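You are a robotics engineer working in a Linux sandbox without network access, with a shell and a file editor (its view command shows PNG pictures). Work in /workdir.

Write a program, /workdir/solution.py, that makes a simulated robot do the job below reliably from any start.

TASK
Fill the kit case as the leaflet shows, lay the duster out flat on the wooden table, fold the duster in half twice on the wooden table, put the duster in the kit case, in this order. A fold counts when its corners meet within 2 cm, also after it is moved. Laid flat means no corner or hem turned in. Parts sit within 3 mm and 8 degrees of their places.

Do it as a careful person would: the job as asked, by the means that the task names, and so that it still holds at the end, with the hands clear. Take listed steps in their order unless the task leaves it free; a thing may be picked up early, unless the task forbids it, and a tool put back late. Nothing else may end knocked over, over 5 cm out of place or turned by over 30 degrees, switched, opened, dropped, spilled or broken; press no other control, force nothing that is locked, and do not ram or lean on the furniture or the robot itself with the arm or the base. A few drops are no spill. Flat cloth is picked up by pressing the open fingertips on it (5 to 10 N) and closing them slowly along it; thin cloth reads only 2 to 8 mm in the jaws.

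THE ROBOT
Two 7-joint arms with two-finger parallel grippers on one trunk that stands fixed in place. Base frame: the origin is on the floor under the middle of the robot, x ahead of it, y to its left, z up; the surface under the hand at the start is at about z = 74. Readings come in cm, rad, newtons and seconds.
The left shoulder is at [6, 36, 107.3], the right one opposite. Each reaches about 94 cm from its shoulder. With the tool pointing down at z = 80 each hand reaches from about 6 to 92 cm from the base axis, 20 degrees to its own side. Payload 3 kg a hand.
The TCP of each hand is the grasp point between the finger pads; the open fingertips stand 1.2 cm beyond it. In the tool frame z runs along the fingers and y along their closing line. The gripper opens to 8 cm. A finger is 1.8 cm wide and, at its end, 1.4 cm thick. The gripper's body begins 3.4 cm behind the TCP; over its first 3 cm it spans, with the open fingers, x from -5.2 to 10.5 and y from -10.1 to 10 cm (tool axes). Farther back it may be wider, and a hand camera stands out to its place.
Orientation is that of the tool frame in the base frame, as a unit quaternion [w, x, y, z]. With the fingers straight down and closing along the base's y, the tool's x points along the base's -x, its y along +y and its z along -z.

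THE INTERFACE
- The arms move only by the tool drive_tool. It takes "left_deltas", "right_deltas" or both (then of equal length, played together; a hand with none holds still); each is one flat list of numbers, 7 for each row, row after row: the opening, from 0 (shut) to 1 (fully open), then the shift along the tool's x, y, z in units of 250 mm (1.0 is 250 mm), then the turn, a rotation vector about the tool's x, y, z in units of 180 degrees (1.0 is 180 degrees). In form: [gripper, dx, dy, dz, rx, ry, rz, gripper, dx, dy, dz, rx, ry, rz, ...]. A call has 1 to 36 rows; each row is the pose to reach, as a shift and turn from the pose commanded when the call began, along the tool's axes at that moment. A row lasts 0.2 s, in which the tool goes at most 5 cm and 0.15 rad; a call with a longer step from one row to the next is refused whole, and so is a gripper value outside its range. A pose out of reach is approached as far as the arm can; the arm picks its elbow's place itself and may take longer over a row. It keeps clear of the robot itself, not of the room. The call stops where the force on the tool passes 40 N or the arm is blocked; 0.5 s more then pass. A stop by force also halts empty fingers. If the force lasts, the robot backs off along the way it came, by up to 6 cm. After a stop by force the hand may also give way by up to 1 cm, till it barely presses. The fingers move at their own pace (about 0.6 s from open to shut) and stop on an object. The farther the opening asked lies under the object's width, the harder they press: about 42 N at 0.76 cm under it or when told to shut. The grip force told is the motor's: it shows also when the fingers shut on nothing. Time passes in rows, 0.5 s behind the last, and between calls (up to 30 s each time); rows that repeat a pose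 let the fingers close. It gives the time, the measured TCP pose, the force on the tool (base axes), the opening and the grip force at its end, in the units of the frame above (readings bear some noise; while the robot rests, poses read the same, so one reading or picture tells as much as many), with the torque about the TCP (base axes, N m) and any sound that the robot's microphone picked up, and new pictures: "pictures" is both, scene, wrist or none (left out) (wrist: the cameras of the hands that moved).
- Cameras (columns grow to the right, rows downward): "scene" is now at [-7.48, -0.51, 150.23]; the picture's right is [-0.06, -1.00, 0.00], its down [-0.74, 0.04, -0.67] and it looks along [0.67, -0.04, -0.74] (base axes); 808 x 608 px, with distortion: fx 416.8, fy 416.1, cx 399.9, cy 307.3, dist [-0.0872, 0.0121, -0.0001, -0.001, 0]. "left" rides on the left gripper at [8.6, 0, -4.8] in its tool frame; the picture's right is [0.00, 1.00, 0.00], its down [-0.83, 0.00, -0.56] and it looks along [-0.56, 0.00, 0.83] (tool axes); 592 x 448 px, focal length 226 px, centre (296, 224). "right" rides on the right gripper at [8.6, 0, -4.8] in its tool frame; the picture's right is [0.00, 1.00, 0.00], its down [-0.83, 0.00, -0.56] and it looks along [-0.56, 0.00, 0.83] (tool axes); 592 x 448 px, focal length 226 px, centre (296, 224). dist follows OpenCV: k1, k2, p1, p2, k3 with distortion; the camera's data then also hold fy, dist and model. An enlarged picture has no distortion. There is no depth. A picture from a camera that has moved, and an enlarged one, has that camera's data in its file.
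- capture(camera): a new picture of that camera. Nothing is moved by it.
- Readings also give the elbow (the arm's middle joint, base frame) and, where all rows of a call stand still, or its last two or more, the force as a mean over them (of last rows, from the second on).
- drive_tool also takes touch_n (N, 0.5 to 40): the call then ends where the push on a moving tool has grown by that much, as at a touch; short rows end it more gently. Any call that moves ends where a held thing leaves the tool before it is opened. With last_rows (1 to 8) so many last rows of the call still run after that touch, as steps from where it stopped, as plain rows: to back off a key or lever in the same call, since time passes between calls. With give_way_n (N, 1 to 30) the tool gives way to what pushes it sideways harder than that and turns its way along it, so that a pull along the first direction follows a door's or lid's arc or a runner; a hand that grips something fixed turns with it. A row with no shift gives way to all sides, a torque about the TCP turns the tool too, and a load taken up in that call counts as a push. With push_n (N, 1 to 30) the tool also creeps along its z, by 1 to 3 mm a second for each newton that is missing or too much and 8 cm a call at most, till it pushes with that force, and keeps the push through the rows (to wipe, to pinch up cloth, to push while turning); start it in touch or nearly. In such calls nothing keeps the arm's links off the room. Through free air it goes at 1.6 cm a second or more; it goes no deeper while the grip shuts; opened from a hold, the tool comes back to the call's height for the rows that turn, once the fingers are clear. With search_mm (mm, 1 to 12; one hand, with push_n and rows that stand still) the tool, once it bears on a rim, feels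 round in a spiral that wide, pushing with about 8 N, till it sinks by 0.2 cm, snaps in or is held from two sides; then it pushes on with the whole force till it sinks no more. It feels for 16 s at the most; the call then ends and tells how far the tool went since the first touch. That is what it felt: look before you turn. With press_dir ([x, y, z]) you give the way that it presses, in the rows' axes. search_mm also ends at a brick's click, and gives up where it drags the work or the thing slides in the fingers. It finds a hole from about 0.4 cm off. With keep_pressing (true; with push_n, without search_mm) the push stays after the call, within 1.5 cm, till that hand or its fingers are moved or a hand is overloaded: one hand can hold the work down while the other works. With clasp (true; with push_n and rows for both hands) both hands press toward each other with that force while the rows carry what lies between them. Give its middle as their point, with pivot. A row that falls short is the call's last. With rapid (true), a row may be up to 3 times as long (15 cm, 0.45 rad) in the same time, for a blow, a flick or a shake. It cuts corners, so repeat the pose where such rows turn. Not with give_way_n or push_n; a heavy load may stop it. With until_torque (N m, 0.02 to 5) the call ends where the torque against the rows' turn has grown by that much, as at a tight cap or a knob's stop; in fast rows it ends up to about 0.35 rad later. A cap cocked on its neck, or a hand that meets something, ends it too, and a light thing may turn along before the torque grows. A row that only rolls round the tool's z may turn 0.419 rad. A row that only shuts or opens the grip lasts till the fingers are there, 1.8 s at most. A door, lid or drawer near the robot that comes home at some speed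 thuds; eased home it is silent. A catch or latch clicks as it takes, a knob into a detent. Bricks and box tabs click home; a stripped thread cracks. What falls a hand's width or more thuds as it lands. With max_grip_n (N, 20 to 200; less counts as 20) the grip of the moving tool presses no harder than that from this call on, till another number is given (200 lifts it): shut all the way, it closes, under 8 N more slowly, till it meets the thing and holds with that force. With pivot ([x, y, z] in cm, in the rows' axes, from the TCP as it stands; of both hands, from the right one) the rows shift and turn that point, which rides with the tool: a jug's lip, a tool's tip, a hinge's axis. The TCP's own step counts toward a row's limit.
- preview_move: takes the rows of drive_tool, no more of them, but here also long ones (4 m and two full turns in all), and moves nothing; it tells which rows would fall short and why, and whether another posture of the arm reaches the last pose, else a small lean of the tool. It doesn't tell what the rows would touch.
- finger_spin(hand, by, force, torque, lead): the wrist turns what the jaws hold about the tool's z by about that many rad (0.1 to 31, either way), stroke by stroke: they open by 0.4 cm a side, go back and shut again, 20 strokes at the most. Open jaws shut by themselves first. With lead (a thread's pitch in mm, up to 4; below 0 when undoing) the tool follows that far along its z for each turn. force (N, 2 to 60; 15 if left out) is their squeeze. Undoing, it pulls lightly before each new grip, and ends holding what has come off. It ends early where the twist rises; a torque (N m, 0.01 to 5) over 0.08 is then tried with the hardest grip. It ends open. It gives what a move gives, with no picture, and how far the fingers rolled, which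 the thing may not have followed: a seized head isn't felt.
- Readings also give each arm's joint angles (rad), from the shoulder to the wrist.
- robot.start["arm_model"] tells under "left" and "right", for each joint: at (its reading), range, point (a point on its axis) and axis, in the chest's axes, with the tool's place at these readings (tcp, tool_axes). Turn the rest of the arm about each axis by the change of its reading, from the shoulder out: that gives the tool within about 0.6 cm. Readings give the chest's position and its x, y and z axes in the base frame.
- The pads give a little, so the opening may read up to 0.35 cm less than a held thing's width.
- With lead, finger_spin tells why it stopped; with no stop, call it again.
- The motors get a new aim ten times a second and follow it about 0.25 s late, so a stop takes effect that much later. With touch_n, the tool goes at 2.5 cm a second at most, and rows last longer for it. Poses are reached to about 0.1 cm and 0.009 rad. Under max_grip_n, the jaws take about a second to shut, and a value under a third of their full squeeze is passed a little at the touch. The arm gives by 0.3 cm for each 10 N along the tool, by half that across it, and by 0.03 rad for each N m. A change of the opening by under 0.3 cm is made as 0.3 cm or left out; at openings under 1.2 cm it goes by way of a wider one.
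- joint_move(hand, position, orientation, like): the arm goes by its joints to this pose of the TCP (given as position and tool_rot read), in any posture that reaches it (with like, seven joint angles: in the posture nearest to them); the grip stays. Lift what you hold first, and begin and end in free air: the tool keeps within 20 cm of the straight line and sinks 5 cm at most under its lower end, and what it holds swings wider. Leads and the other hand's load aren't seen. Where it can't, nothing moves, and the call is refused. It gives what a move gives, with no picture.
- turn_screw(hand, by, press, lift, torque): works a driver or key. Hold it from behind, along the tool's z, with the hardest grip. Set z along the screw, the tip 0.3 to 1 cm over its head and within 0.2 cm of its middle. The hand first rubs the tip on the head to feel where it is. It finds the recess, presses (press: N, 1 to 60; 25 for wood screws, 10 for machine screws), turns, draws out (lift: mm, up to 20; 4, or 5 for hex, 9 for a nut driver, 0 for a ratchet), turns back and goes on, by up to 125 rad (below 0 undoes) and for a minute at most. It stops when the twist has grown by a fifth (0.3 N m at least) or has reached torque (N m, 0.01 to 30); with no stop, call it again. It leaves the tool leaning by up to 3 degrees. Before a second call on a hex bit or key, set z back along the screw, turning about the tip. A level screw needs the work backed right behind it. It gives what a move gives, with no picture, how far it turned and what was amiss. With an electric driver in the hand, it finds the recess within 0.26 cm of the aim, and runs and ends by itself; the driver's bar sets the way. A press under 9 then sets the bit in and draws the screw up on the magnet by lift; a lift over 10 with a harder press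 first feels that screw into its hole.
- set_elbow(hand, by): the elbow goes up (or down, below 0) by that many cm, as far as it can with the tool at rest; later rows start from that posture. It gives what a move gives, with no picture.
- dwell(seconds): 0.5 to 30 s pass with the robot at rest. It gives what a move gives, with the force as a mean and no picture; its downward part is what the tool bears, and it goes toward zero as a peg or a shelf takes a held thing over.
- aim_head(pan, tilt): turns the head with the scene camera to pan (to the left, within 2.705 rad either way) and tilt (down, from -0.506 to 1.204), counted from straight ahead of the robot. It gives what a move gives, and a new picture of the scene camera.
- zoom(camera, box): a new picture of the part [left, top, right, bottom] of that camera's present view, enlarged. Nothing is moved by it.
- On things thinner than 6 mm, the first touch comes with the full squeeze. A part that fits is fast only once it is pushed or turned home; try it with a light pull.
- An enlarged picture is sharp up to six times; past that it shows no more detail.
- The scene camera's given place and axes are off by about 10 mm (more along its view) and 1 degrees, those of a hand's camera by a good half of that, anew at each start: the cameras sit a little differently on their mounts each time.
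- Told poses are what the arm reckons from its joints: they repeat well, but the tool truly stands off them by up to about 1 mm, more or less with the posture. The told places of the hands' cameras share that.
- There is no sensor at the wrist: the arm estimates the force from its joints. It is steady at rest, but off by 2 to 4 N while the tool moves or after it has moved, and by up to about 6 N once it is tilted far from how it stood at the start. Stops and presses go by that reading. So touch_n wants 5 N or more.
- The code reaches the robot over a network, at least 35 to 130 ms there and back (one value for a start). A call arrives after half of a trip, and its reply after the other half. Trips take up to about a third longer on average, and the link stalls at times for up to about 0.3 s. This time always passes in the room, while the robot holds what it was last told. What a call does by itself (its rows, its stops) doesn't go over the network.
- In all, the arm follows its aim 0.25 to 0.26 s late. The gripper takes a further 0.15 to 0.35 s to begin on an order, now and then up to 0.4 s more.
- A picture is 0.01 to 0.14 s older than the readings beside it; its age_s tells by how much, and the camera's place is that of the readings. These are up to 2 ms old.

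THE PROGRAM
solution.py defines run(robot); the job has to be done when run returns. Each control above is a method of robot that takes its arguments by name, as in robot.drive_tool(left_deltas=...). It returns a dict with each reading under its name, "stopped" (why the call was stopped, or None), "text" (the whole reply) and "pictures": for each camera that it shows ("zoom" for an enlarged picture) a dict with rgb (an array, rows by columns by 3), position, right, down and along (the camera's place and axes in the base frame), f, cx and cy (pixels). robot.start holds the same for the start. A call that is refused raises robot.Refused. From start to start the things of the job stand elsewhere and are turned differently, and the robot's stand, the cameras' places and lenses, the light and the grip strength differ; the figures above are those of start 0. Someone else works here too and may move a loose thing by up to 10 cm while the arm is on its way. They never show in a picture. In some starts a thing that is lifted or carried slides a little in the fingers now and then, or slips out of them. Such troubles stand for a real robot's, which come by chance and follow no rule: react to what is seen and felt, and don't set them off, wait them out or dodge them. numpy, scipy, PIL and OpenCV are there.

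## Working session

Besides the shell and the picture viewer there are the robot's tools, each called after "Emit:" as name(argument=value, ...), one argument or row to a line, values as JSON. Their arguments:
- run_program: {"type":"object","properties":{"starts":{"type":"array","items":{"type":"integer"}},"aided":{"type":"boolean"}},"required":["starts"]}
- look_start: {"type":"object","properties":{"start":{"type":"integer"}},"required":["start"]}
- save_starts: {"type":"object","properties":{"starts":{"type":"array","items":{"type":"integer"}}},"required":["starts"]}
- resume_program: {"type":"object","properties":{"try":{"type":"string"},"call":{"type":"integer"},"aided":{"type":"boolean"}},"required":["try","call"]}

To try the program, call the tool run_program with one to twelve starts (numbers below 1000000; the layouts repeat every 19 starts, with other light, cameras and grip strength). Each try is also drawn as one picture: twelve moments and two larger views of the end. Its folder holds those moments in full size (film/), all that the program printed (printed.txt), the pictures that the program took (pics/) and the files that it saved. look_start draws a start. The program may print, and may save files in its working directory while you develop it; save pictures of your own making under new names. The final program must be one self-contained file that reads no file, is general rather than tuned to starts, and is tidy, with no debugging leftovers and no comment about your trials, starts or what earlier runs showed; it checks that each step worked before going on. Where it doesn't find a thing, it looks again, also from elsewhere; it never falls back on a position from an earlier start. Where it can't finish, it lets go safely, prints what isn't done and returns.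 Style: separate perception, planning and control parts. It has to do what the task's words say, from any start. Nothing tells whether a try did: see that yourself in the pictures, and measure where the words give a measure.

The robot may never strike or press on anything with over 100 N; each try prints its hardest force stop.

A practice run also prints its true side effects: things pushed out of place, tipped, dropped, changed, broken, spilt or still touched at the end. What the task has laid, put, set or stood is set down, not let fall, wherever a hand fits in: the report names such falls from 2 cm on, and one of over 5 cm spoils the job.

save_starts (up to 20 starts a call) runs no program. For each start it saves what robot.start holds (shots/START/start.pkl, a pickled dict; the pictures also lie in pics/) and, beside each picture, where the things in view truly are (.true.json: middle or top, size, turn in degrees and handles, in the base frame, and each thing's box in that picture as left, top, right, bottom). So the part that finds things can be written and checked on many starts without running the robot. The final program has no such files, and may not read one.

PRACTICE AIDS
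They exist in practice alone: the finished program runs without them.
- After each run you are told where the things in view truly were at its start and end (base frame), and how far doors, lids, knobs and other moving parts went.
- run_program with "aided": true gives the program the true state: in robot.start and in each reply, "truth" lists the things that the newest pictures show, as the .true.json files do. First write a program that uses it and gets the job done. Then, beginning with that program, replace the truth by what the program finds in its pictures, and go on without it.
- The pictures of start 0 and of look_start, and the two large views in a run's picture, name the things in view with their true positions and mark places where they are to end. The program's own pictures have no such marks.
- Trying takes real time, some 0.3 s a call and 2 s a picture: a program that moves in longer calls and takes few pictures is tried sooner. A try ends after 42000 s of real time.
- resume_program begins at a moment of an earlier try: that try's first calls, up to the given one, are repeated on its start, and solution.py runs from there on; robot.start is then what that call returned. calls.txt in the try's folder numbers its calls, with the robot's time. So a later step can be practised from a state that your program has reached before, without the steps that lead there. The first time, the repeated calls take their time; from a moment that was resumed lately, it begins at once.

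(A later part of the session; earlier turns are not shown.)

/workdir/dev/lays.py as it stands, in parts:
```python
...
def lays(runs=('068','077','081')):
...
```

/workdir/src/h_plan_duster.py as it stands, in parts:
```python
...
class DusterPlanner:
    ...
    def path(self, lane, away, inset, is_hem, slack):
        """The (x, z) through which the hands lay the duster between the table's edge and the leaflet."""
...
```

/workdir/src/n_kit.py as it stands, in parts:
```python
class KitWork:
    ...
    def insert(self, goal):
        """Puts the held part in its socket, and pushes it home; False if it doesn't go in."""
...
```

```bash
cd /workdir; cat src/*.py > solution.py; python3 dev/seq.py 085 | cut -c1-400; python3 dev/f2.py 085 | cut -c1-260
```

```text
247: iiiii 216@285 D430 t500 f450 a763 NP a639 a1007 s1085/0.5 F554{0.3} F556{0.4} sc0.24 G283{1.0} G280{1.2} sc0.46 T275{1.2} TRUE@792 281@800 D240 D183 D429 t791 a951 s1036 s1048 f1016 a528 t781 a996 s1078/0.5 F557{0.4} F557{0.4} sc0.24 G284{1.1} G280{1.7} sc0.43 T274{1.4} TRUE@1454 281@1463 D260 t344 a670 t1007 s1077/0.5 F547{0.7} F550{1.0} sc0.26 G284{1.7} G279{2.1} sc0.43 T272{2.1} TRUE@1879 
249: iiiii 224@288 D301 t307 a801 a970 s1050 s1069/0.9 f1068/0.9 a992 s1101/0.3 F560{1.0} F561{1.0} sc0.22 G282{1.4} G282{1.7} sc0.41 T291{2.7} FALSE@800 298@808 D344 t319 t337 a690 t945 s1090/0.4 F554{2.5} F555{2.4} sc0.26 G283{2.5} G280{2.7} sc0.41 T272{2.3} TRUE@1241 280@1254 D223 D184 t371 t370 f390 a459 t444 a455 a447 D450 t313
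251: i TAKEFAIL iiii 243@369 D402 t329 a838 f811 a992 s1091/0.7 s1093/0.7 f1059/1.8 a972 s1044 s1101/1.1 f1077/1.4 a1073/1.2 s1108/0.5 F558{1.2} F558{1.1} sc0.24 G286{2.0} G284{2.1} sc0.43 T270{1.7} TRUE@1046 278@1056 D233 D182 D337 t363 f391 f391 t360 a300 D300 t456 a850 a995 s1089/1.3 s1105/1.2 f1073/1.7 a1033 s1076/1.3 s1096/1.1 f1062/1.6 a974 s1036 s1039 CF a223 D429 t486 a880 D346 t504 a792 f
252: iiiii 201@326 D497 t320 a908 NP a612 a851 NP a782 D528 t752 a1011 s1085/1.6 s1094/0.9 a1079/0.9 s1115/0.2 F562{0.5} F563{0.5} sc0.23 G283{1.5} G283{1.6} sc0.43 T275{1.6} FALSE@1060 281@1069 D189 D452 t576 a1073/0.6 s1101/0.3 F544{1.8} 544@1282 D380 t698 a1049 s1101/0.3 F557{0.6} F557{0.7} NOSCOOP NOSCOOP NOSCOOP F557{0.7} NOSCOOP NOSCOOP NOSCOOP 557@1499 D365 t490 a566 NP a331 t624 a831 a978 
255: INSFAIL iiiii 245@779 D378 CF t158 D246 t506 a814 a1024 s1089/0.8 s1091/0.7 a1048 s1103/0.3 F555{1.4} F556{1.3} sc0.24 G285{1.1} G278{1.2} sc0.44 T272{1.3} FALSE@1408 280@1419 D301 t461 NP a411 a412 D262 t706 t716 a936 s976 s1020 f983 a893 a1008 s1069/1.1 s1075/1.0 a1025 s1095/0.3 F555{1.4} F556{1.8} sc0.24 G288{1.6} G284{2.1} sc0.42 T276{1.7} FALSE@2311 283@2324 D276 t289 D286 t417
256: iiiii 224@298 D512 t329 a317 t485 D294 t599 a476 a641 a546 a770 f742 a403 a372 t507 D389 t442 a831 f802 f801 t886 f855 a920 f814 a379 a869 t906 f878 a950 f861 f861 t937 s1010 s1022 a972 s1026 s1036 a961 s1029 s1045 f999 a921 f857 a561 D287 t272 D326 t735 a1012 s1069/1.5 s1067/1.5 a1008 s1096/1.2 s1101/1.2 f989 a471 t995 s1081/1.5 s1086/1.5 f1041 a1060/1.0
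257: iiiii 230@247 D446 t302 t476 a726 a1009 s1060/1.3 s1070/1.2 a1066/1.2 s1067/1.3 s1069/1.2 a1064/1.2 s1066/1.3 s1080/1.0 a1075/1.0 s1098/0.3 F553{1.7} F552{1.6} sc0.23 G284{1.2} G283{2.2} sc0.43 T273{1.4} TRUE@950 280@957 D241 D229 D317 t309 t627 f618 a771 NP a496 D350 t430 a1036 s1074/0.7 s1079/0.5 F561{2.0} 562@1442 D252 t632 a726 t924 a898 t889 a856 t805 a1037 s1092/0.4 F555{0.8} F557{0.8} 
259: iiiii 231@255 D409 t620 a1017 s1081/2.5 a1072/0.8 s1102/0.4 F567{4.0} 567@582 D414 t326 f341 a454 t730 a785 t960 s1097/1.1 s1097/1.1 a1066/1.4 s1100/1.4 s1107/1.4 f1082/1.3 a1046 s1110/1.4 s1109/1.4 a1037 s1070/1.2 s1097/1.1 f1087/1.2 a990 s1088/1.2 s1099/1.1 a1028 s1055 s1102/1.2 D441 t359 a903 f862 a950 s1028 s1074/1.3 a1075/1.4 s1108/1.3 s1110/1.4 f1072/1.3 a983 s1045 s1096/1.4 a1053 s1097
260: iiiii 223@281 D357 t619 f620 a912 a1062/1.6 s1102/0.2 F562{0.2} F560{0.2} sc0.25 G288{1.1} G278{1.0} sc0.43 T273{1.5} TRUE@716 280@725 D225 D497 t551 a1056/1.2 s1095/0.3 F553{3.9} F551{3.8} NOSCOOP NOSCOOP NOSCOOP F551{3.8} NOSCOOP NOSCOOP NOSCOOP 552@977 D367 t466 t549 D332 t345 a481 t523 t497 a471 D410 t634 t710 a870 a834 t892 a900 NP a733 D417 t776 CF a250 D431 t523 a923 a1021 s1092/1.5 s1
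261: iiiii 229@266 D421 t385 t458 a423 D284 t437 t438 CF a425 f440 t463 D419 t597 f574 a804 a662 a740 a1012 s1083/0.4 F550{2.5} F550{3.0} sc0.23 G275{2.0} 274@1077 D295 t259 D263 t439 a871 f805 a978 s1080/0.5 F548{1.2} F552{1.3} sc0.27 G283{1.4} G284{1.6} sc0.46 T275{1.7} FALSE@1580 281@1586 D201 D216 D174 D350 t362 f351 a784 f645 a852 a989 s1063/1.0 s1086/0.5 F548{0.5} F548{0.6} sc0.27 G282{1.5} 
262: iiiii 242@270 D533 t421 a414 t658 a982 s1107/0.2 F563{0.3} F560{0.3} NOSCOOP sc0.22 G285{1.3} G287{1.3} sc0.42 T278{1.4} TRUE@731 286@743 D205 D356 t395 a804 f802 a892 NP a787 t883 a1000 s1068/0.8 s1106/0.3 F559{0.5} F557{0.5} NOSCOOP sc0.22 G284{1.5} G284{1.7} sc0.39 T277{1.7} FALSE@1383 284@1391 D199 D266 t374 CF a153 D146 D431 t245 D467 t622 a956 s1033 s1056/1.6 a1049 s1094/1.1 s1099/1.0 a
264: iiiii 220@287 D574 t523 a797 a1043 s1103/0.4 F557{0.2} F555{0.5} NOSCOOP sc0.2 G283{0.9} G276{2.4} sc0.42 T273{1.4} FALSE@719 280@730 D196 D167 D405 t456 a1045 s1089/0.5 F542{3.4} 542@1012 CF D269 D315 t239 D334 t712 t799 a1045 s1083/0.6 s1097/0.5 F554{1.1} F553{1.1} sc0.14 F553{1.1} sc0.14 552@1438 D300 t305 a521 t933 s1081/0.5 F553{0.9} F552{1.0} NOSCOOP NOSCOOP sc0.17 F552{1.0} NOSCOOP NOS
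085_start247 w [0.24, 0.55] aimerr [ 0.  -0.1] moved [0.  0.2] [-0.3  0.3] held [ 1.2 -1.9  4.4] [ 1.2 -2.2  4.3] after [0.1 0.  0.2] [0.1 0.8 0.4] [ 0.1 -0.2  0.9] 1.0
085_start247 w [0.24, 0.58] aimerr [ 0.1 -0.1] moved [0.1 0.1] [-0.1  0.5] held [ 0.7 -2.2  4.2] [ 1.  -2.1  4.4] after [-0.2 -0.1  0.1] [-0.2 -0.   1. ] [-0.2 -0.1  1.1] 1.1
085_start247 w [0.26, 0.62] aimerr [-0.2 -0.3] moved [0.2 0.8] [0.  0.3] held [ 0.6 -2.6  5. ] [ 0.9 -2.8  4.8] after [-0.4 -0.2  0.3] [-0.3  0.4  0.5] [ 0.  -0.5  1.6] 1.7
085_start249 w [0.22, 0.3] aimerr [ 0.8 -0.2] moved [-0.   0.3] [-0.3 -0. ] held [ 1.5 -2.1  4.5] [ 1.5 -2.3  4.2] after [-0.2 -0.4  0.5] [0.7 0.7 0.3] [ 0.8 -0.5  0.9] 1.4
085_start249 w [0.26, 0.3] aimerr [0.3 0. ] moved [-0.   0.3] [-0.3  0.2] held [ 0.6 -2.   4.6] [ 0.9 -1.9  4.8] after [1.9 0.3 0.4] [-0.5 -0.   0.4] [ 0.3 -0.2  1.8] 2.5
085_start251 w [0.24, 0.27] aimerr [ 0.1 -0.2] moved [0.1 0.7] [-0.1  0.4] held [ 0.3 -2.8  4.6] [ 0.4 -3.   4.5] after [ 0.8 -0.1  0.2] [-0.7  0.   0.9] [-0.8 -0.9  1.1] 2.0
085_start252 w [0.23, 0.23] aimerr [ 0.1 -0.2] moved [0.1 0.1] [-0.2  0.4] held [ 0.8 -1.8  4.6] [ 0.8 -2.2  4.3] after [-0.2 -0.4  0.1] [-0.1  1.   0.4] [-0.1 -0.1  0.5] 1.5
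085_start255 w [0.24, 0.56] aimerr [ 0.3 -0.3] moved [0.2 0.3] [0.  0.4] held [ 0.8 -2.2  4.3] [ 0.8 -2.4  4.2] after [ 0.1 -0.6  0.6] [-0.3  0.4  0.7] [-0.3 -0.3  1. ] 1.1
085_start255 w [0.22, 0.5] aimerr [0.3 0.3] moved [0.1 0.1] [-0.1 -0. ] held [ 1.  -1.5  4.2] [ 1.2 -2.3  4.5] after [0.2 0.4 0.4] [-0.3  1.4  0.6] [-0.2  0.9  1.3] 1.6
085_start257 w [0.26, 0.46] aimerr [ 0.2 -0.2] moved [0. 0.] [-0.1  0.1] held [ 0.5 -2.2  4.2] [ 1.  -2.   4.7] after [ 0.1 -0.1  0.4] [-0.6 -0.1  0.7] [-0.3  0.1  1.1] 1.2
085_start257 w [0.26, 0.46] aimerr [ 0.1 -0.4] moved [0.1 0.3] [-0.1 -0. ] held [ 0.8 -2.6  4.7] [ 0.6 -2.9  4.4] after [-0.1 -0.9  0.1] [-0.5  0.2  0.5] [-0.6 -1.   0.6] 1.3
085_start257 w [0.26, 0.53] aimerr [ 0.3 -0.1] moved [0.1 0.7] [-0.1  0.4] held [ 0.8 -2.5  4.8] [ 0.9 -2.6  4.6] after [-0.  -0.5  0.2] [-0.4  0.4  0.4] [-0.4 -0.8  0.6] 1.2
085_start259 w [0.24, 0.84] aimerr [-1.3  1.7] moved [-0.   0.1] [0. 0.] held [-0.5 -0.3  3.3] [-0.6 -0.   4. ] after [-1.7  1.9  0.2] [-1.4  1.9  0.5] [-1.6  1.9  1.7] 3.0
085_start260 w [0.23, 0.47] aimerr [-0.2 -0.4] moved [0.1 0.7] [-0.   0.1] held [ 0.3 -2.7  4.3] [ 0.4 -2.8  4.3] after [-0.2  0.   0.1] [-0.5  0.2  0.4] [-0.6 -0.6  0.7] 1.1
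085_start260 w [0.2, 0.25] aimerr [-0.1  0.1] moved [0.1 0.6] [-0.8 -0.2] held [ 1.  -1.6  4.2] [ 0.7 -4.4  3.9] after [-0.1 -0.   0.1] [-1.6  0.3  0. ] [-1.3 -0.9  1.6] 2.2
085_start261 w [0.23, 0.23] aimerr [0.2 0. ] moved [-0.   0.1] [-0.2  0.2] held [ 1.4 -1.9  3.5] [ 1.4 -1.7  4.3] after [-0.   0.1  0.2] [0.6 0.3 0.2] [0.7 0.5 1.8] 2.0
085_start261 w [0.27, 0.46] aimerr [ 0.3 -0.3] moved [0.  0.2] [0. 0.] held [ 1.3 -2.2  4.2] [ 1.1 -2.4  4.2] after [ 0.1 -0.6  0.1] [-0.   0.8  0. ] [-0.1  0.1  0.9] 1.4
085_start261 w [0.27, 0.53] aimerr [ 0.1 -0.2] moved [0.1 0.2] [-0.1  0.1] held [ 0.9 -2.3  4.4] [ 0.8 -2.3  4.5] after [0.2 0.2 0.3] [ 0.1 -0.2  1.5] [-0.1 -0.5  1.4] 1.5
085_start262 w [0.22, 0.45] aimerr [ 0.2 -0. ] moved [0.1 0.4] [-0.   0.2] held [ 0.4 -2.   4.6] [ 0.5 -2.1  4.4] after [-0.1 -0.   0.2] [-0.1  1.3  0.2] [-0.3  0.3  0.5] 1.3
085_start262 w [0.22, 0.42] aimerr [-0.1 -0.1] moved [-0.   0.2] [-0.1  0. ] held [ 0.5 -1.8  4.6] [ 0.4 -2.   4.5] after [-0.3 -0.3  0.4] [-0.2  1.2  0.1] [-0.6  0.3  0.9] 1.5
085_start262 w [0.22, 0.45] aimerr [ 0.  -0.1] moved [0.  0.4] [0.  0.4] held [ 0.1 -2.   4.8] [ 0.2 -2.3  4.3] after [ 0.1 -0.6  0.4] [-0.2  1.2  0.6] [-0.5 -0.4  1.2] 1.9
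085_start264 w [0.2, 0.49] aimerr [-0.  -0.2] moved [0.4 1.2] [-0.1  0.6] held [ 0.1 -3.   4.7] [ 0.4 -4.1  4.8] after [0.1 0.  0.2] [-0.3  0.4  0.3] [-0.4 -0.3  0.8] 0.9
085_start264 w [0.2, 0.2] aimerr [-0.2 -0.5] moved [0.2 0.8] [-0.   0.3] held [-0.  -2.9  4. ] [ 0.3 -4.9  3.2] after [-0.4 -0.3  0.5] [0.  0.2 0.6] [-0.2 -1.6  1. ] 1.9
```

```bash
cd /workdir; python3 dev/seq.py 085 | cut -c380-1100 | grep -v '^$'; echo; tail -n 150 runs/085_start249/log.txt | cut -c1-220 | grep -v '^ *hems' | tail -n 75
```

```text
 T272{2.1} TRUE@1879 279@1886 D248 D202 D264 D403 t469 a481 NP a280 D287 t285 D308 CF t180 D287 t406 f366 f366 D421 CF t120 D199
a880 D346 t504 a792 f757 a892 s1064/0.7 F557{2.5} 558@2195 D326 t486 a913 f909 a827 s1000 s1074/0.6 f1039
 a331 t624 a831 a978 s991 a1022 s1082/1.1 s1102/1.0 a1049 s1101/0.4 F539{2.9} 540@2064 D454 t451 a497 t474 a457 t526 D322 t587 a934 s986 s979
9 D286 t417
 F555{0.8} F557{0.8} sc0.26 G284{1.3} G282{2.1} sc0.43 T270{2.0} TRUE@2059 277@2066 D237 t235 D202 D367 t721 a971 s1056/0.9 s1074/1.0 a1039 s1100/0.3 F557{0.9} F558{0.9} sc0.26 G284{1.2} G275{1.8} sc0.43 T271{1.6} TRUE@2652
s1096/1.4 a1053 s1097/1.4 s1102/1.4 a1005 s1053 s1094/1.3 a671 D460 t566 a1039 s1086/1.0 s1102/0.9 F557{2.4} F558{2.4} NOSCOOP NOSCOOP NOSCOOP F558{2.4} sc0.24 G276{3.0}
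23 a1021 s1092/1.5 s1096/1.5 a1039 s1095/0.9 s1101/0.9 a1033 s1098/1.2 s1102/1.3 NP a945 a1020 s1085/0.4 F551{0.9} F552{1.2} sc0.2 G292{2.2} 292@2467 D215
.6} sc0.27 G282{1.5} G279{2.1} sc0.46 T276{1.7} TRUE@2230 283@2236 D278 t356 a566 a405 a357
s1094/1.1 s1099/1.0 a1064/0.8 s1109/0.3 F563{1.4} F557{1.4} NOSCOOP sc0.22 G289{1.9} 288@2234 D229 D385 t374 t808 a801 a1025
F552{1.0} NOSCOOP NOSCOOP sc0.19 G277{1.9} G280{2.2} sc0.42 T280{1.9} FALSE@1888 288@1900 D421 t431 t480 a841 a1021 s1070/1.2 s1074/1.1 a1035 s1093/0.4 F559{0.4} F556{0.5} F556{0.5} sc0.14 F555{0.6} sc0.12 555@2390 D237 t294

   #886 t=1560.6 r2  l [58.24 13.67 76.  ] a=[39  0  0] F=[-1 -1 -1] w=7.51 e=-7 | r [ 59.98 -14.32  75.93] a=[131   0   0] F=[1 0 0] w=7.51 e=2 
   #887 t=1565.0 r11 {'push_n': 7.0, 'press_dir': [0.0018882451234517193, 0.0006627880549973573, 0.9999979976191695], 'max_grip_n': 30} l [58.33 13.61 75.39] a=[39  0  0] F=[-2 -1  6] w=0.33 e=-7 
   #888 t=1567.4 r10 {'touch_n': 5} r [ 59.97 -14.34  75.26] a=[131   0   0] F=[1 0 1] w=7.51 e=2 STOP in row 9 (right hand): the force on the tool changed by as much as was asked; the commanded pose now l
   #889 t=1569.1 r4 {'max_grip_n': 200} r [ 59.97 -14.34  75.26] a=[131   0   0] F=[1 0 0] w=0.15 e=2 
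   #890 t=1569.9 r1 {'max_grip_n': 200} l [58.29 13.67 75.99] a=[39  0  0] F=[-1  0 -1] w=0.33 e=-7 | r [ 59.97 -14.33  75.84] a=[131   0   0] F=[0 0 0] w=0.15 e=2 
PINCH away 0.0 {'left': 0.33, 'right': 0.15} g [0.33, 0.37] [(7.5, 7.0, [39, 0, 0], 23, 0.459), (7.5, 0.0, [131, 0, 0], 25, 0.443)]
   #891 t=1573.6 r16  l [ 42.88  14.13 109.4 ] a=[35  0  0] F=[ 0 -2 -1] w=0.33 e=6 | r [ 42.86 -14.06 109.37] a=[128   0   0] F=[0 1 0] w=0.18 e=-1 
   #892 t=1575.0 r20 {'touch_n': 6} l [ 42.8   14.57 109.43] a=[35  0  0] F=[-1 -4 -1] w=0.33 e=6 | r [ 42.83 -14.53 109.51] a=[128   0   0] F=[-1  4  0] w=0.18 e=-1 STOP in row 4 (right hand): the force on the tool chan
   #893 t=1582.7 r36  l [56.16 14.18 80.8 ] a=[45  0  0] F=[-1  0  0] w=0.33 e=-5 | r [ 56.1  -14.21  80.73] a=[135   0   0] F=[-1  0  1] w=0.15 e=1 
   #894 t=1584.1 r4  l [60.91 14.16 75.66] a=[45 -1  0] F=[-1 -1  0] w=0.33 e=-6 | r [ 60.92 -14.1   75.58] a=[135   0   0] F=[0 0 0] w=0.15 e=1 
   #895 t=1585.6 r1  l [60.91 14.16 75.64] a=[45 -1  0] F=[ 0 -1  0] w=6.99 e=-6 | r [ 60.91 -14.14  75.58] a=[135   0   0] F=[ 1 -1  0] w=6.96 e=1 
   #896 t=1586.8 r3  l [60.91 14.22 81.97] a=[45 -1  0] F=[0 1 0] w=6.99 e=-5 | r [ 60.86 -14.15  82.01] a=[135   0   0] F=[ 0 -1 -1] w=6.96 e=1 
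   #897 t=1587.9 r2  l [60.94 14.24 88.07] a=[45 -1  0] F=[ 0  0 -1] w=6.99 e=-5 | r [ 60.87 -14.16  88.03] a=[135   0   0] F=[0 0 0] w=6.96 e=1 
   #899 t=1592.3 r19  l [ 44.89   0.02 116.06] a=[ 0 20  0] F=[ 0 -1 -1] w=7.99 e=0 | r [ 33.67 -41.9  109.99] a=[0 0 0] F=[ 0  0 -1] w=7.96 e=-5 
LOOK 37 away t 1592.3 call 901 area 447 short 13.0 ([[47.8, -14.3, 74.7], [45.1, -11.2, 74.5], [52.7, 19.5, 74.1], [50.6, 16.5, 75.9]], 0.42, 77.2)
   #903 t=1594.0 r3  r [ 28.1  -51.07 114.03] a=[0 0 0] F=[ 0  0 -1] w=7.96 e=-12 
   #905 t=1596.5 r9  l [ 59.69 -12.61  83.99] a=[-49   0   0] F=[-1 -1 -2] w=7.51 e=-1 
   #906 t=1597.5 r2  l [ 59.93 -12.55  78.58] a=[-48   0   0] F=[-1  1  0] w=7.51 e=-2 
   #907 t=1598.7 r3  l [ 59.93 -12.44  75.78] a=[-48   0   0] F=[ 1 -1  1] w=7.51 e=-2 
   #908 t=1600.8 r10 {'touch_n': 5} l [ 59.83 -12.45  75.21] a=[-48   0   0] F=[-2  0  0] w=7.51 e=-2 STOP in row 8 (left hand): the force on the tool changed by as much as was asked; the commanded pose now li
   #909 t=1604.5 r4 {'max_grip_n': 200} l [ 59.84 -12.44  75.23] a=[-48   0   0] F=[-1  0  0] w=0.33 e=-2 
   #910 t=1605.3 r1 {'max_grip_n': 200} l [ 59.84 -12.44  75.82] a=[-48   0   0] F=[ 0  2 -2] w=0.33 e=-2 
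PINCH drag 0.0 {'left': 0.33} g [0.33, 0.37] [(7.5, 0.0, [312, 0, 0], 44, 0.78)]
   #911 t=1607.1 r5  l [ 59.93 -12.54  91.99] a=[-48   0   0] F=[-1  0 -1] w=0.33 e=-1 
   #912 t=1609.6 r10  l [ 45.89 -16.09 122.95] a=[-50   0   0] F=[-2  0 -1] w=0.33 e=0 
   #913 t=1615.6 r27  l [46.11 28.93 76.4 ] a=[-50   4  -4] F=[-2  0  0] w=0.33 e=-4 
   #914 t=1616.9 r1  l [46.05 28.97 76.37] a=[-50   4  -4] F=[-1  1  0] w=4.03 e=-4 
   #915 t=1618.1 r3  l [46.03 28.94 81.95] a=[-50   4  -4] F=[-1  1 -1] w=4.03 e=-2 
   #916 t=1619.0 r2  l [46.11 28.94 88.09] a=[-50   4  -4] F=[ 0  2 -2] w=4.03 e=0 
   #918 t=1620.4 set_elbow right -3 
   #919 t=1622.9 r9  l [ 44.92  10.81 115.97] a=[ 0 20  0] F=[-2 -1  0] w=7.99 e=0 | r [ 33.78 -31.11 109.96] a=[0 0 0] F=[ 0 -1  0] w=7.96 e=12 
LOOK 38 drag t 1622.9 call 921 area 450 short 11.5 ([[40.2, 24.9, 75.5], [50.7, 25.0, 76.5], [42.8, 1.6, 74.3], [40.8, 8.5, 74.1]], 0.41, 80.1)
LAY toward turn 15 takes 1 slack 0 peel False {'left': [-45.0, 0.0, -0.0], 'right': [45.0, 0.0, 0.0]}
   #923 t=1624.6 set_elbow right 3 
   #924 t=1628.5 r16  l [45.56 33.28 84.  ] a=[-90  12   0] F=[-1 -1  0] w=5.0 e=0 | r [52.26  7.   83.99] a=[109   0   0] F=[ 0 -1  0] w=4.96 e=-4 
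   #925 t=1629.5 r2  l [45.58 33.17 78.61] a=[-90  12   0] F=[-1  2  0] w=5.0 e=-2 | r [52.47  6.83 78.52] a=[108   0   0] F=[0 0 0] w=4.96 e=-5 
   #926 t=1630.8 r3  l [45.49 33.19 75.98] a=[-91  12   0] F=[-1  1  0] w=5.0 e=-3 | r [52.36  6.92 75.76] a=[108   0   0] F=[ 0 -1  2] w=5.0 e=-5 
   #927 t=1634.9 r11 {'push_n': 7.0, 'press_dir': [-0.10172767455965026, -0.0012120303817661855, 0.9891982343028731], 'max_grip_n': 30} l [45.49 33.26 75.58] a=[-91  12   0] F=[-2 -1  7] w=0.33 e=-3 | r [52.32  7.1  75.5
   #928 t=1635.7 r1  l [45.5  33.25 75.6 ] a=[-91  12   0] F=[-2  0  2] w=0.33 e=-3 | r [52.34  7.07 75.56] a=[109   0   0] F=[ 0 -1  1] w=0.26 e=-5 
   #929 t=1636.4 r1 {'max_grip_n': 200} l [45.5  33.25 76.04] a=[-91  12   0] F=[1 1 0] w=0.33 e=-3 | r [52.32  7.05 76.08] a=[109   0   0] F=[ 1 -1 -1] w=0.26 e=-5 
PINCH toward 0.0 {'left': 0.33, 'right': 0.26} g [0.33, 0.26] [(5.0, 7.0, [-90, 12, 0], 14, 0.162), (5.0, 7.0, [108, 0, 0], 31, 0.569)]
   #930 t=1640.0 r15  l [ 51.97  13.64 111.58] a=[-105   12    0] F=[ 1  1 -2] w=0.33 e=1 | r [ 51.99 -13.64 111.43] a=[94  0  0] F=[ 0 -1  0] w=0.26 e=1 
   #931 t=1641.5 r20 {'touch_n': 6} l [ 52.    14.66 111.56] a=[-105   12    0] F=[-1 -3  0] w=0.33 e=1 | r [ 52.03 -14.73 111.52] a=[94  0  0] F=[0 1 0] w=0.26 e=1 STOP in row 5 (left hand): the force on the tool change
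   #932 t=1649.3 r36  l [40.   14.21 76.  ] a=[-45   6  -1] F=[ 1 -3  4] w=0.33 e=-2 | r [ 39.84 -14.23  76.01] a=[45  6  1] F=[1 1 6] w=0.26 e=-3 
   #933 t=1651.8 r1  l [40.   14.14 76.04] a=[-45   6  -1] F=[-2  0 -1] w=7.03 e=-2 | r [ 39.85 -14.2   76.04] a=[45  6  1] F=[ 0 -2  0] w=6.96 e=-3 
   #934 t=1653.0 r3  l [39.97 14.22 81.83] a=[-45   6  -1] F=[ 0  1 -1] w=7.03 e=-1 | r [ 39.8  -14.4   81.85] a=[45  6  1] F=[1 0 0] w=6.96 e=-2 
   #935 t=1653.9 r2  l [40.   14.32 88.05] a=[-45   6  -1] F=[0 0 0] w=7.03 e=0 | r [ 39.82 -14.4   87.95] a=[45  6  1] F=[ 1 -1  0] w=6.96 e=0 
   #937 t=1656.3 r8  l [ 44.76  -0.08 115.93] a=[ 0 20  0] F=[ 0  1 -2] w=7.99 e=0 | r [ 33.63 -41.93 109.95] a=[0 0 0] F=[ 0 -1  0] w=7.96 e=-2 
LOOK 39 toward t 1656.3 call 939 area 313 short 13.5 ([[34.4, 4.9, 74.2], [40.2, 0.7, 74.1], [41.5, -16.8, 74.1], [50.6, -7.0, 75.1]], 0.3, 80.2)
LAY toward turn 5 takes 1 slack 0 peel False {'left': [-205.0, -0.0, 0.0], 'right': [25.0, 0.0, 0.0]}
   #941 t=1661.7 r21  l [38.32 13.72 83.93] a=[-134  -12    0] F=[-1  0 -1] w=7.51 e=-2 | r [ 41.   -15.23  83.99] a=[120  12   0] F=[0 0 1] w=7.47 e=-2 
   #942 t=1662.6 r2  l [38.24 13.92 78.6 ] a=[-134  -12    0] F=[-1  1  0] w=7.51 e=-4 | r [ 40.93 -15.33  78.58] a=[120  12   0] F=[ 0 -1  2] w=7.47 e=-3 
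   #943 t=1663.6 r2  l [38.32 13.91 76.04] a=[-134  -12    0] F=[-1  0 -1] w=7.51 e=-5 | r [ 41.08 -15.29  75.99] a=[120  12   0] F=[ 0 -1  2] w=7.47 e=-3 
   #944 t=1667.9 r11 {'push_n': 7.0, 'press_dir': [0.20861695227606386, 0.001990787610345407, 0.9779954008009122], 'max_grip_n': 30} l [38.43 13.78 75.6 ] a=[-134  -12    0] F=[ 1 -1  7] w=0.52 e=-5 
   #945 t=1669.8 r10 {'touch_n': 5} r [ 41.03 -15.29  75.59] a=[120  12   0] F=[ 0 -1  1] w=7.47 e=-3 STOP in row 7 (right hand): the force on the tool changed by as much as was asked; the commanded pose now l
   #946 t=1677.4 r4 {'max_grip_n': 200} r [ 41.08 -15.24  75.59] a=[120  12   0] F=[0 0 1] w=0.3 e=-3 
   #947 t=1678.1 r1 {'max_grip_n': 200} l [38.43 13.8  76.23] a=[-134  -12    0] F=[ 0  1 -2] w=0.52 e=-5 | r [ 41.08 -15.33  76.15] a=[120  12   0] F=[ 0 -1  0] w=0.3 e=-3 
PINCH toward 0.0 {'left': 0.52, 'right': 0.3} g [0.52, 0.26] [(7.5, 7.0, [226, -12, 0], 15, 0.325), (7.5, 0.0, [120, 12, 0], 14, 0.276)]
   #948 t=1681.5 r14  l [ 45.14  14.69 111.46] a=[-140  -12    0] F=[-1  1  0] w=0.48 e=4 | r [ 45.16 -14.62 111.49] a=[115  12   0] F=[ 0  0 -1] w=0.3 e=2 
   #949 t=1684.3 r19 {'touch_n': 6} l [ 45.08  18.06 111.55] a=[-139  -12    0] F=[ 0 -3 -1] w=0.52 e=4 | r [ 45.16 -18.06 111.49] a=[115  12   0] F=[0 4 1] w=0.3 e=2 STOP in row 11 (right hand): the force on the tool ch
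   #950 t=1692.2 r36  l [38.6  19.58 81.5 ] a=[155  -5   0] F=[  0 -11   1] w=0.55 e=-2 | r [ 38.66 -15.35  81.53] a=[26  4 -1] F=[-1 10  1] w=0.33 e=-1 
   #951 t=1693.6 r4  l [33.18 19.73 75.98] a=[155 -12  -1] F=[  1 -12   0] w=0.59 e=-3 | r [ 33.19 -15.39  76.06] a=[24 12 -2] F=[-1 11  1] w=0.33 e=-2 
   #952 t=1695.6 r1  l [33.19 19.77 75.99] a=[155 -12  -1] F=[-1 -1 -1] w=7.03 e=-3 | r [ 33.17 -15.42  76.03] a=[25 12 -2] F=[ 0 -1  1] w=7.03 e=-2 
   #953 t=1696.7 r3  l [32.99 20.1  81.83] a=[155 -12  -1] F=[ 0 -1 -2] w=7.03 e=0 | r [ 33.07 -15.71  81.95] a=[24 12 -2] F=[ 0 -1  0] w=7.03 e=-1 
   #954 t=1697.7 r2  l [33.03 20.09 88.04] a=[155 -12  -2] F=[-2  0 -2] w=7.03 e=3 | r [ 33.13 -15.71  87.94] a=[24 12 -2] F=[ 1 -1  0] w=7.03 e=1 
   #956 t=1704.5 r31  l [ 44.78   0.06 116.  ] a=[ 0 20  0] F=[-1  0 -2] w=7.99 e=0 | r [ 33.74 -41.96 110.15] a=[0 0 0] F=[-1 -1  0] w=7.99 e=-5 
   #959 t=1706.7 r7  l [ 44.86  29.96 115.87] a=[ 0 20 -1] F=[-2 -1  0] w=7.99 e=2 | r [ 33.89 -24.93 109.9 ] a=[0 0 0] F=[-1 -1  1] w=7.99 e=4 
   #962 t=1709.2 r9  l [ 44.82 -10.02 115.85] a=[ 0 20  0] F=[-1  1  0] w=7.99 e=1 | r [ 33.71 -48.07 109.98] a=[0 0 0] F=[0 0 1] w=7.99 e=-9 
   #965 t=1713.2 r12  l [ 33.95  41.99 111.78] a=[0 0 0] F=[-2  0 -2] w=7.99 e=11 | r [ 44.71 -38.2  115.98] a=[ 0 20  0] F=[0 0 2] w=7.99 e=-1 
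   #968 t=1714.4 set_elbow left 8 
   #969 t=1715.9 r1  l [ 34.03  42.01 112.07] a=[0 0 0] F=[-2  0 -2] w=7.99 e=8 | r [ 44.84 -37.91 115.98] a=[ 0 20  0] F=[0 0 1] w=7.99 e=-1 
   #972 t=1716.8 r1  l [ 33.94  42.04 111.94] a=[0 0 0] F=[-1  1 -1] w=7.99 e=8 | r [ 44.8  -38.08 116.05] a=[ 0 20  0] F=[0 0 1] w=7.99 e=-1 
   #975 t=1717.8 r1  l [ 34.09  41.96 112.06] a=[0 0 0] F=[-1  0 -1] w=7.99 e=8 | r [ 44.78 -38.06 115.95] a=[ 0 20  0] F=[ 1 -1  1] w=7.99 e=-1 
   #978 t=1718.7 r1  l [ 33.94  41.97 111.98] a=[0 0 0] F=[0 0 0] w=7.99 e=8 | r [ 44.76 -38.07 116.06] a=[ 0 20  0] F=[1 0 0] w=7.99 e=-1 
END 1718.7
```

```bash
cd /workdir; cat dev/lays.py | head -60; ls runs | tail -n 70 | cut -d_ -f1 | uniq -c; ls runs/085_start249 | head -30; ls runs/085_start249/film
```

```text
import glob,re,sys,numpy as np
def lays(runs=('068','077','081')):
    R=[]
    for d in sorted(sum((glob.glob(f'runs/{r}_*') for r in runs),[])):
        cur=None; look=None; pos={}; prev=None
        for l in open(d+'/log.txt'):
            m=re.match(r'LOOK (\d+) (\S+) t (\S+) .* area (\d+) short (\S+) \((\[\[.*\]\])',l)
            if m:
                look=dict(n=int(m[1]),tag=m[2],t=float(m[3]),area=int(m[4]),short=float(m[5]),c=np.array(eval(m[6])))
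                if cur and 'after' not in cur: cur['after']=look
                if cur and look['tag'] in('away','toward','smooth'): cur['final']=look
                if look['tag'] not in ('away','toward','smooth','fetch'): cur=None
            elif l.startswith('LAY'):
                w=l.split(); prev=cur; cur=dict(d=d[5:],way=w[1],turn=int(w[3]),before=look,pinch={},prev=prev,width={}); R.append(cur)
            elif l.lstrip().startswith('#'):
                for h,v in re.findall(r' ([lr]) \[([^\]]*)\]',l): pos[h]=np.array(v.split(),float)
                if cur and "'touch_n': 6" in l and 'span' not in cur and len(pos)==2: cur['span']=np.linalg.norm(pos['l']-pos['r'])
            elif l.startswith('PINCH') and cur and 'after' not in cur:
                for h,v in re.findall(r"'(l|r)\w+': ([\d.]+)",l): cur['pinch'][h]=pos[h]; cur['width'][h]=float(v)
    R=[r for r in R if 'after' in r and 'span' in r and len(r['pinch'])==2]
    for r in R:
        c=r['before']['c']; D={h:np.linalg.norm(c[:,:2]-p[:2],axis=1) for h,p in r['pinch'].items()}
        r['off']=sorted(D[h].min() for h in D); r['k']=[int(D[h].argmin()) for h in 'lr']; r['gap']=np.linalg.norm(r['pinch']['l']-r['pinch']['r'])
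    return R
if __name__=='__main__':
    R=lays(); print(len(R))
    def show(name,S):
        if S: a=np.array([r['final']['area'] for r in S]); b=np.array([r['before']['area'] for r in S]); print(f"{name:34s} n={len(S):3d} before {b.mean():4.0f} after {a.mean():4.0f} P>900 {np.mean(a>900):.2f} P>1060 {np.mean(a>1060):.2f} flat {np.mean([r['final']['area']>1060 and r['final']['short']<.75 for r in S]):.2f}")
    for lo,hi in ((0,480),(480,700),(700,900),(900,1040),(1040,1200)):
        for name,f in (('far',lambda r:r['way']=='away' and abs(r['turn'])<45),('side',lambda r:r['way']=='away' and abs(r['turn'])>=45),('toward',lambda r:r['way']=='toward')):
            show(f'{lo}-{hi} {name}',[r for r in R if lo<r['before']['area']<=hi and f(r) and r['before']['tag']!='drag'])
    print()
    for lo,hi in ((0,22),(22,25),(25,27),(27,28),(28,29),(29,30),(30,31),(31,34),(34,50)):
        for way in ('away','toward'): show(f'span {lo}-{hi} {way}',[r for r in R if lo<r['span']<=hi and r['way']==way and r['before']['tag']!='drag'])
      1 071
      1 072
      1 073
      1 074
      1 075
      1 076
     12 077
      1 078
      1 079
     12 080
     12 081
     12 082
      1 083
      1 084
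     12 085
calls.txt
film
film.png
log.txt
look01.pkl
look02.pkl
look03.pkl
look04.pkl
look05.pkl
look06.pkl
look07.pkl
look08.pkl
look09.pkl
look10.pkl
look11.pkl
look12.pkl
look13.pkl
look14.pkl
look15.pkl
look16.pkl
look17.pkl
look18.pkl
look19.pkl
look20.pkl
look21.pkl
look22.pkl
look23.pkl
look24.pkl
look25.pkl
look26.pkl
00_0s.png
01_75s.png
02_166s.png
03_336s.png
04_630s.png
05_699s.png
06_787s.png
07_1053s.png
08_1188s.png
09_1280s.png
10_1497s.png
11_1719s.png
```

```bash
cd /workdir; cat dev/t_quad.py; cat dev/spy.py; cat dev/strip.py
```

```text
import sys,glob,pickle,itertools
exec(''.join(open(f).read() for f in sorted(glob.glob('src/*.py'))))
def pic_of(p): return Picture(np.float32(p['rgb']), p['position'], p['axes'], p['f'], p['centre'])
tiles=[]
for a in sys.argv[1:]:
    st, ns = a.split(':')
    for n in ns.split(','):
        D = pickle.load(open(glob.glob(f'runs/{st}/look{int(n):02d}.pkl')[0], 'rb')); c = np.array(D['truth']['own_corners'])
        m = c.mean(0)[:2]; s = Sheet(Plan(pic_of(D['picture']), m - 26, m + 26, 74.2, 0.125), 0.2); m = s.middle
        P = Plan(pic_of(D['picture']), m - 12, m + 12, 74.2, 0.06); g = brightness(P.rgb * [0, 1, 2]); mid = np.median(g[blueness(P.rgb) > 0.25])
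        im = np.where((blueness(P.rgb) > 0.2)[..., None], np.clip((g / mid - 1) * 250 + 130, 0, 255)[..., None], P.rgb[..., ::-1]).astype(np.uint8)[::-1, ::-1].copy()
        px = lambda p: (int(im.shape[1] - 1 - (p[1] - P.low[1]) / P.cell), int(im.shape[0] - 1 - (p[0] - P.low[0]) / P.cell))
        for k, p in enumerate(c): cv2.circle(im, px(p), 3, (0, 0, 255), 1)
        cv2.polylines(im, [np.array([px(p) for p in s.quadrilateral()])], True, (0, 255, 0), 1)
        cv2.putText(im, f"{st[-3:]}/{n} {D['tag']}", (120, 200), 0, .6, (0, 255, 0)); tiles.append(im[:400, :400])
tiles += [tiles[0] * 0] * (-len(tiles) % 4)
cv2.imwrite('v/a.png', np.vstack([np.hstack(tiles[k:k + 4]) for k in range(0, len(tiles), 4)]))


# ---------------------------------------------------------------- development harness
import pickle, os, traceback
LOG = open('log.txt', 'a')
def log(*a):
    print(*a, file=LOG); LOG.flush()
np.set_printoptions(precision=2, suppress=True, linewidth=220)
TRUTH = {}
class Spy:
    def __init__(s, robot):
        s.robot = robot; s.start = robot.start; s.Refused = robot.Refused; s.n = 0; s.time = 0; s.note(robot.start)
    def note(s, rep):
        for t in rep.get('truth') or []:
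            TRUTH[t['name'] + ('_top' if 'top' in t else '')] = t
    def __getattr__(s, name):
        def call(**k):
            try: rep = getattr(s.robot, name)(**k)
            except s.Refused as e: log('   REFUSED', name, str(e)[:200]); raise
            s.n += 1; s.note(rep); s.time = rep.get('time', s.time)
            if name == 'preview_move' and 'fall short' in rep['text']: log('   PREVIEW', rep['text'][:260].replace('\n', ' '))
            if name == 'drive_tool':
                H = [h for h in HANDS if h + '_deltas' in k]
                opt = {a: b for a, b in k.items() if not a.endswith('_deltas') and a != 'pictures'}
                extra = [l for l in rep['text'].split('\n') if 'short' in l or 'heard' in l or 'sound' in l or 'search' in l or 'first touch' in l]
                log(f"   #{s.n} t={rep['time']} r{len(k[H[0] + '_deltas']) // 7}", opt or '', ' | '.join(
                    f"{h[0]} {np.array(rep[h + '_position'])} a={Pose.read(rep, h).angles.round().astype(int)} F={np.array(rep[h + '_ft_force']).round().astype(int)} w={rep[h + '_gripper_width']} e={aside(rep, h)}" for h in H),
                    ('STOP ' + rep['stopped'][8:110]) if rep['stopped'] else '', *[e[:200] for e in extra])
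            elif name in ('set_elbow', 'joint_move'): log(f"   #{s.n} t={rep['time']} {name}", k['hand'], aside(rep, k['hand']), rep['stopped'] or '')
            return rep
        return call
def aside(rep, h):
    n = perp(unit((Pose.read(rep, h).place([0, 0, -20.7]) - SHOULDER[h])[:2])); return round(float((rep[h + '_elbow'] - SHOULDER[h])[:2] @ n))

COUNT = [0]
def show_sheet(work, sheet, plan, tag):
    t = TRUTH.get('duster'); COUNT[0] += 1
    im = np.clip(plan.rgb[..., ::-1], 0, 255).astype(np.uint8)[::-1, ::-1].copy()
    def px(p): return (int(im.shape[1] - 1 - (p[1] - plan.low[1]) / plan.cell), int(im.shape[0] - 1 - (p[0] - plan.low[0]) / plan.cell))
    if sheet.found:
        for tip in sheet.tips: cv2.circle(im, px(tip.place), 4, (0, 255, 0) if tip.crisp else (0, 255, 255), -1)
    if t:
        for k, p in enumerate(t['own_corners']):
            cv2.circle(im, px(p), 4, (0, 0, 255), 1); cv2.putText(im, str(k), px(p), 0, .5, (0, 0, 255), 1)
    c = px((work.table.front + 21, sheet.middle[1] if sheet.found else work.planner.lane)); R = int(26 / plan.cell)
    work.shown = (im, px, c, R, f'top_{COUNT[0]:02d}_{tag}.jpg'); mark(work)
    log('LOOK', COUNT[0], tag, 't', work.arms.readings['time'], 'call', work.arms.robot.n, 'area', round(sheet.area), 'short', sheet.found and round(sheet.shortfall(), 1), t and (t['own_corners'], t['lies_open'], t['top_z']))
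def mark(work, *poses):
    im, px, c, R, name = work.shown
    for p in poses: cv2.line(im, px(p.place([0, -2, 0])), px(p.place([0, 2, 0])), (0, 255, 0), 2)
    cv2.imwrite(name, cv2.getRectSubPix(im, (2 * R, 2 * R), (float(c[0]), float(c[1]))))
def keep(name, thing):
    pickle.dump(thing, open(name + '.pkl', 'wb'))
def raw(p): return dict(rgb=np.clip(p.rgb, 0, 255).astype(np.uint8), position=p.position, axes=p.axes, f=p.f, centre=p.centre)
import glob,sys,cv2,numpy as np
# strip.py RUN size cols start:first-last ...
run,S,cols=sys.argv[1],int(sys.argv[2]),int(sys.argv[3]); ims=[]
for a in sys.argv[4:]:
    st,r=a.split(':'); lo,hi=map(int,r.split('-'))
    for k in range(lo,hi+1):
        f=glob.glob(f'runs/{run}_start{st}/top_{k:02d}_*')
        if f: im=cv2.resize(cv2.imread(f[0]),(S,S),interpolation=cv2.INTER_AREA); cv2.putText(im,f"{st}/{f[0].split('top_')[1][:-4]}",(3,S-5),0,.45,(255,255,255),1); ims.append(im)
    while len(ims)%cols: ims.append(ims[0]*0)
cv2.imwrite('v/a.png',np.vstack([np.hstack(ims[k:k+cols]) for k in range(0,len(ims),cols)]))
```

```bash
cd /workdir; python3 dev/strip.py 085 380 4 249:36-39; cat > /tmp/t.py <<'E'
import sys; sys.path.insert(0,'dev')
from lays import *
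R=lays(('068','077','081','082','085'))
print(len(R))
def show(name,S):
    if S: a=np.array([r['final']['area'] for r in S]); b=np.array([r['before']['area'] for r in S]); print(f"{name:34s} n={len(S):3d} before {b.mean():4.0f} after {a.mean():4.0f} P>700 {np.mean(a>700):.2f} P>900 {np.mean(a>900):.2f} P>1060 {np.mean(a>1060):.2f} flat {np.mean([r['final']['area']>1060 and r['final']['short']<.75 for r in S]):.2f}")
for lo,hi in ((0,22),(22,25),(25,27),(27,28),(28,29),(29,30),(30,31),(31,32),(32,34),(34,50)):
    for way in ('away','toward'): show(f'span {lo}-{hi} {way}',[r for r in R if lo<r['span']<=hi and r['way']==way and r['before']['tag']!='drag'])
print()
for lo,hi in ((0,22),(22,25),(25,27),(27,28),(28,29),(29,30),(30,31),(31,32),(32,34),(34,50)):
    show(f'kite span {lo}-{hi}',[r for r in R if lo<r['span']<=hi and r['before']['tag']=='drag'])
print()
for lo,hi in ((0,380),(380,480),(480,700),(700,900),(900,1040),(1040,1200)):
    for name,f in (('far',lambda r:r['way']=='away' and abs(r['turn'])<45),('side',lambda r:r['way']=='away' and abs(r['turn'])>=45),('toward',lambda r:r['way']=='toward')):
        show(f'{lo}-{hi} {name}',[r for r in R if lo<r['before']['area']<=hi and f(r) and r['before']['tag']!='drag'])
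E
python3 /tmp/t.py
```

```text
715
span 0-22 away                     n=  9 before  602 after  634 P>700 0.56 P>900 0.00 P>1060 0.00 flat 0.00
span 0-22 toward                   n=  2 before  437 after  669 P>700 0.50 P>900 0.00 P>1060 0.00 flat 0.00
span 22-25 away                    n= 37 before  597 after  717 P>700 0.62 P>900 0.08 P>1060 0.03 flat 0.00
span 22-25 toward                  n=  6 before  494 after  670 P>700 0.67 P>900 0.00 P>1060 0.00 flat 0.00
span 25-27 away                    n= 47 before  599 after  793 P>700 0.77 P>900 0.30 P>1060 0.09 flat 0.04
span 25-27 toward                  n= 10 before  491 after  608 P>700 0.30 P>900 0.00 P>1060 0.00 flat 0.00
span 27-28 away                    n= 32 before  665 after  851 P>700 0.78 P>900 0.41 P>1060 0.34 flat 0.19
span 27-28 toward                  n= 10 before  560 after  728 P>700 0.60 P>900 0.20 P>1060 0.10 flat 0.10
span 28-29 away                    n= 53 before  730 after  853 P>700 0.75 P>900 0.55 P>1060 0.25 flat 0.09
span 28-29 toward                  n= 13 before  569 after  726 P>700 0.54 P>900 0.31 P>1060 0.08 flat 0.00
span 29-30 away                    n= 70 before  762 after  934 P>700 0.84 P>900 0.73 P>1060 0.46 flat 0.24
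span 29-30 toward                  n= 11 before  576 after  732 P>700 0.45 P>900 0.36 P>1060 0.27 flat 0.09
span 30-31 away                    n= 52 before  760 after  916 P>700 0.75 P>900 0.69 P>1060 0.46 flat 0.29
span 30-31 toward                  n= 17 before  645 after  720 P>700 0.47 P>900 0.29 P>1060 0.18 flat 0.06
span 31-32 away                    n= 53 before  792 after  961 P>700 0.83 P>900 0.77 P>1060 0.62 flat 0.42
span 31-32 toward                  n= 11 before  543 after  727 P>700 0.55 P>900 0.36 P>1060 0.27 flat 0.18
span 32-34 away                    n= 31 before  736 after  816 P>700 0.65 P>900 0.52 P>1060 0.35 flat 0.13
span 32-34 toward                  n= 14 before  529 after  638 P>700 0.43 P>900 0.14 P>1060 0.00 flat 0.00
span 34-50 away                    n= 21 before  442 after  510 P>700 0.10 P>900 0.00 P>1060 0.00 flat 0.00
span 34-50 toward                  n= 14 before  395 after  533 P>700 0.07 P>900 0.00 P>1060 0.00 flat 0.00

kite span 0-22                     n=  3 before  265 after  290 P>700 0.00 P>900 0.00 P>1060 0.00 flat 0.00
kite span 22-25                    n=  9 before  305 after  326 P>700 0.00 P>900 0.00 P>1060 0.00 flat 0.00
kite span 25-27                    n= 14 before  320 after  451 P>700 0.07 P>900 0.00 P>1060 0.00 flat 0.00
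kite span 27-28                    n=  6 before  355 after  426 P>700 0.00 P>900 0.00 P>1060 0.00 flat 0.00
kite span 28-29                    n=  5 before  335 after  439 P>700 0.00 P>900 0.00 P>1060 0.00 flat 0.00
kite span 29-30                    n= 13 before  369 after  419 P>700 0.00 P>900 0.00 P>1060 0.00 flat 0.00
kite span 30-31                    n=  9 before  356 after  539 P>700 0.22 P>900 0.00 P>1060 0.00 flat 0.00
kite span 31-32                    n= 23 before  393 after  481 P>700 0.13 P>900 0.00 P>1060 0.00 flat 0.00
kite span 32-34                    n= 43 before  389 after  468 P>700 0.07 P>900 0.00 P>1060 0.00 flat 0.00
kite span 34-50                    n= 77 before  407 after  481 P>700 0.08 P>900 0.00 P>1060 0.00 flat 0.00

0-380 far                          n= 25 before  345 after  545 P>700 0.16 P>900 0.04 P>1060 0.00 flat 0.00
0-380 side                         n=  9 before  353 after  628 P>700 0.33 P>900 0.11 P>1060 0.00 flat 0.00
0-380 toward                       n= 17 before  341 after  542 P>700 0.12 P>900 0.06 P>1060 0.06 flat 0.06
380-480 far                        n= 54 before  435 after  610 P>700 0.35 P>900 0.09 P>1060 0.07 flat 0.07
380-480 side                       n= 17 before  436 after  649 P>700 0.47 P>900 0.12 P>1060 0.12 flat 0.06
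380-480 toward                     n= 34 before  426 after  531 P>700 0.12 P>900 0.03 P>1060 0.03 flat 0.00
480-700 far                        n= 62 before  557 after  807 P>700 0.60 P>900 0.44 P>1060 0.26 flat 0.19
480-700 side                       n= 43 before  584 after  827 P>700 0.79 P>900 0.42 P>1060 0.19 flat 0.07
480-700 toward                     n= 33 before  561 after  713 P>700 0.55 P>900 0.18 P>1060 0.15 flat 0.12
700-900 far                        n= 43 before  796 after  869 P>700 0.93 P>900 0.37 P>1060 0.23 flat 0.14
700-900 side                       n= 45 before  800 after  974 P>700 0.96 P>900 0.71 P>1060 0.51 flat 0.33
700-900 toward                     n= 24 before  797 after  918 P>700 0.96 P>900 0.54 P>1060 0.17 flat 0.00
900-1040 far                       n=  2 before  964 after 1003 P>700 1.00 P>900 1.00 P>1060 0.50 flat 0.00
900-1040 side                      n= 51 before  977 after 1014 P>700 0.96 P>900 0.92 P>1060 0.51 flat 0.24
1040-1200 far                      n=  3 before 1052 after 1032 P>700 1.00 P>900 1.00 P>1060 0.00 flat 0.00
1040-1200 side                     n= 51 before 1078 after 1078 P>700 1.00 P>900 0.96 P>1060 0.76 flat 0.35
```

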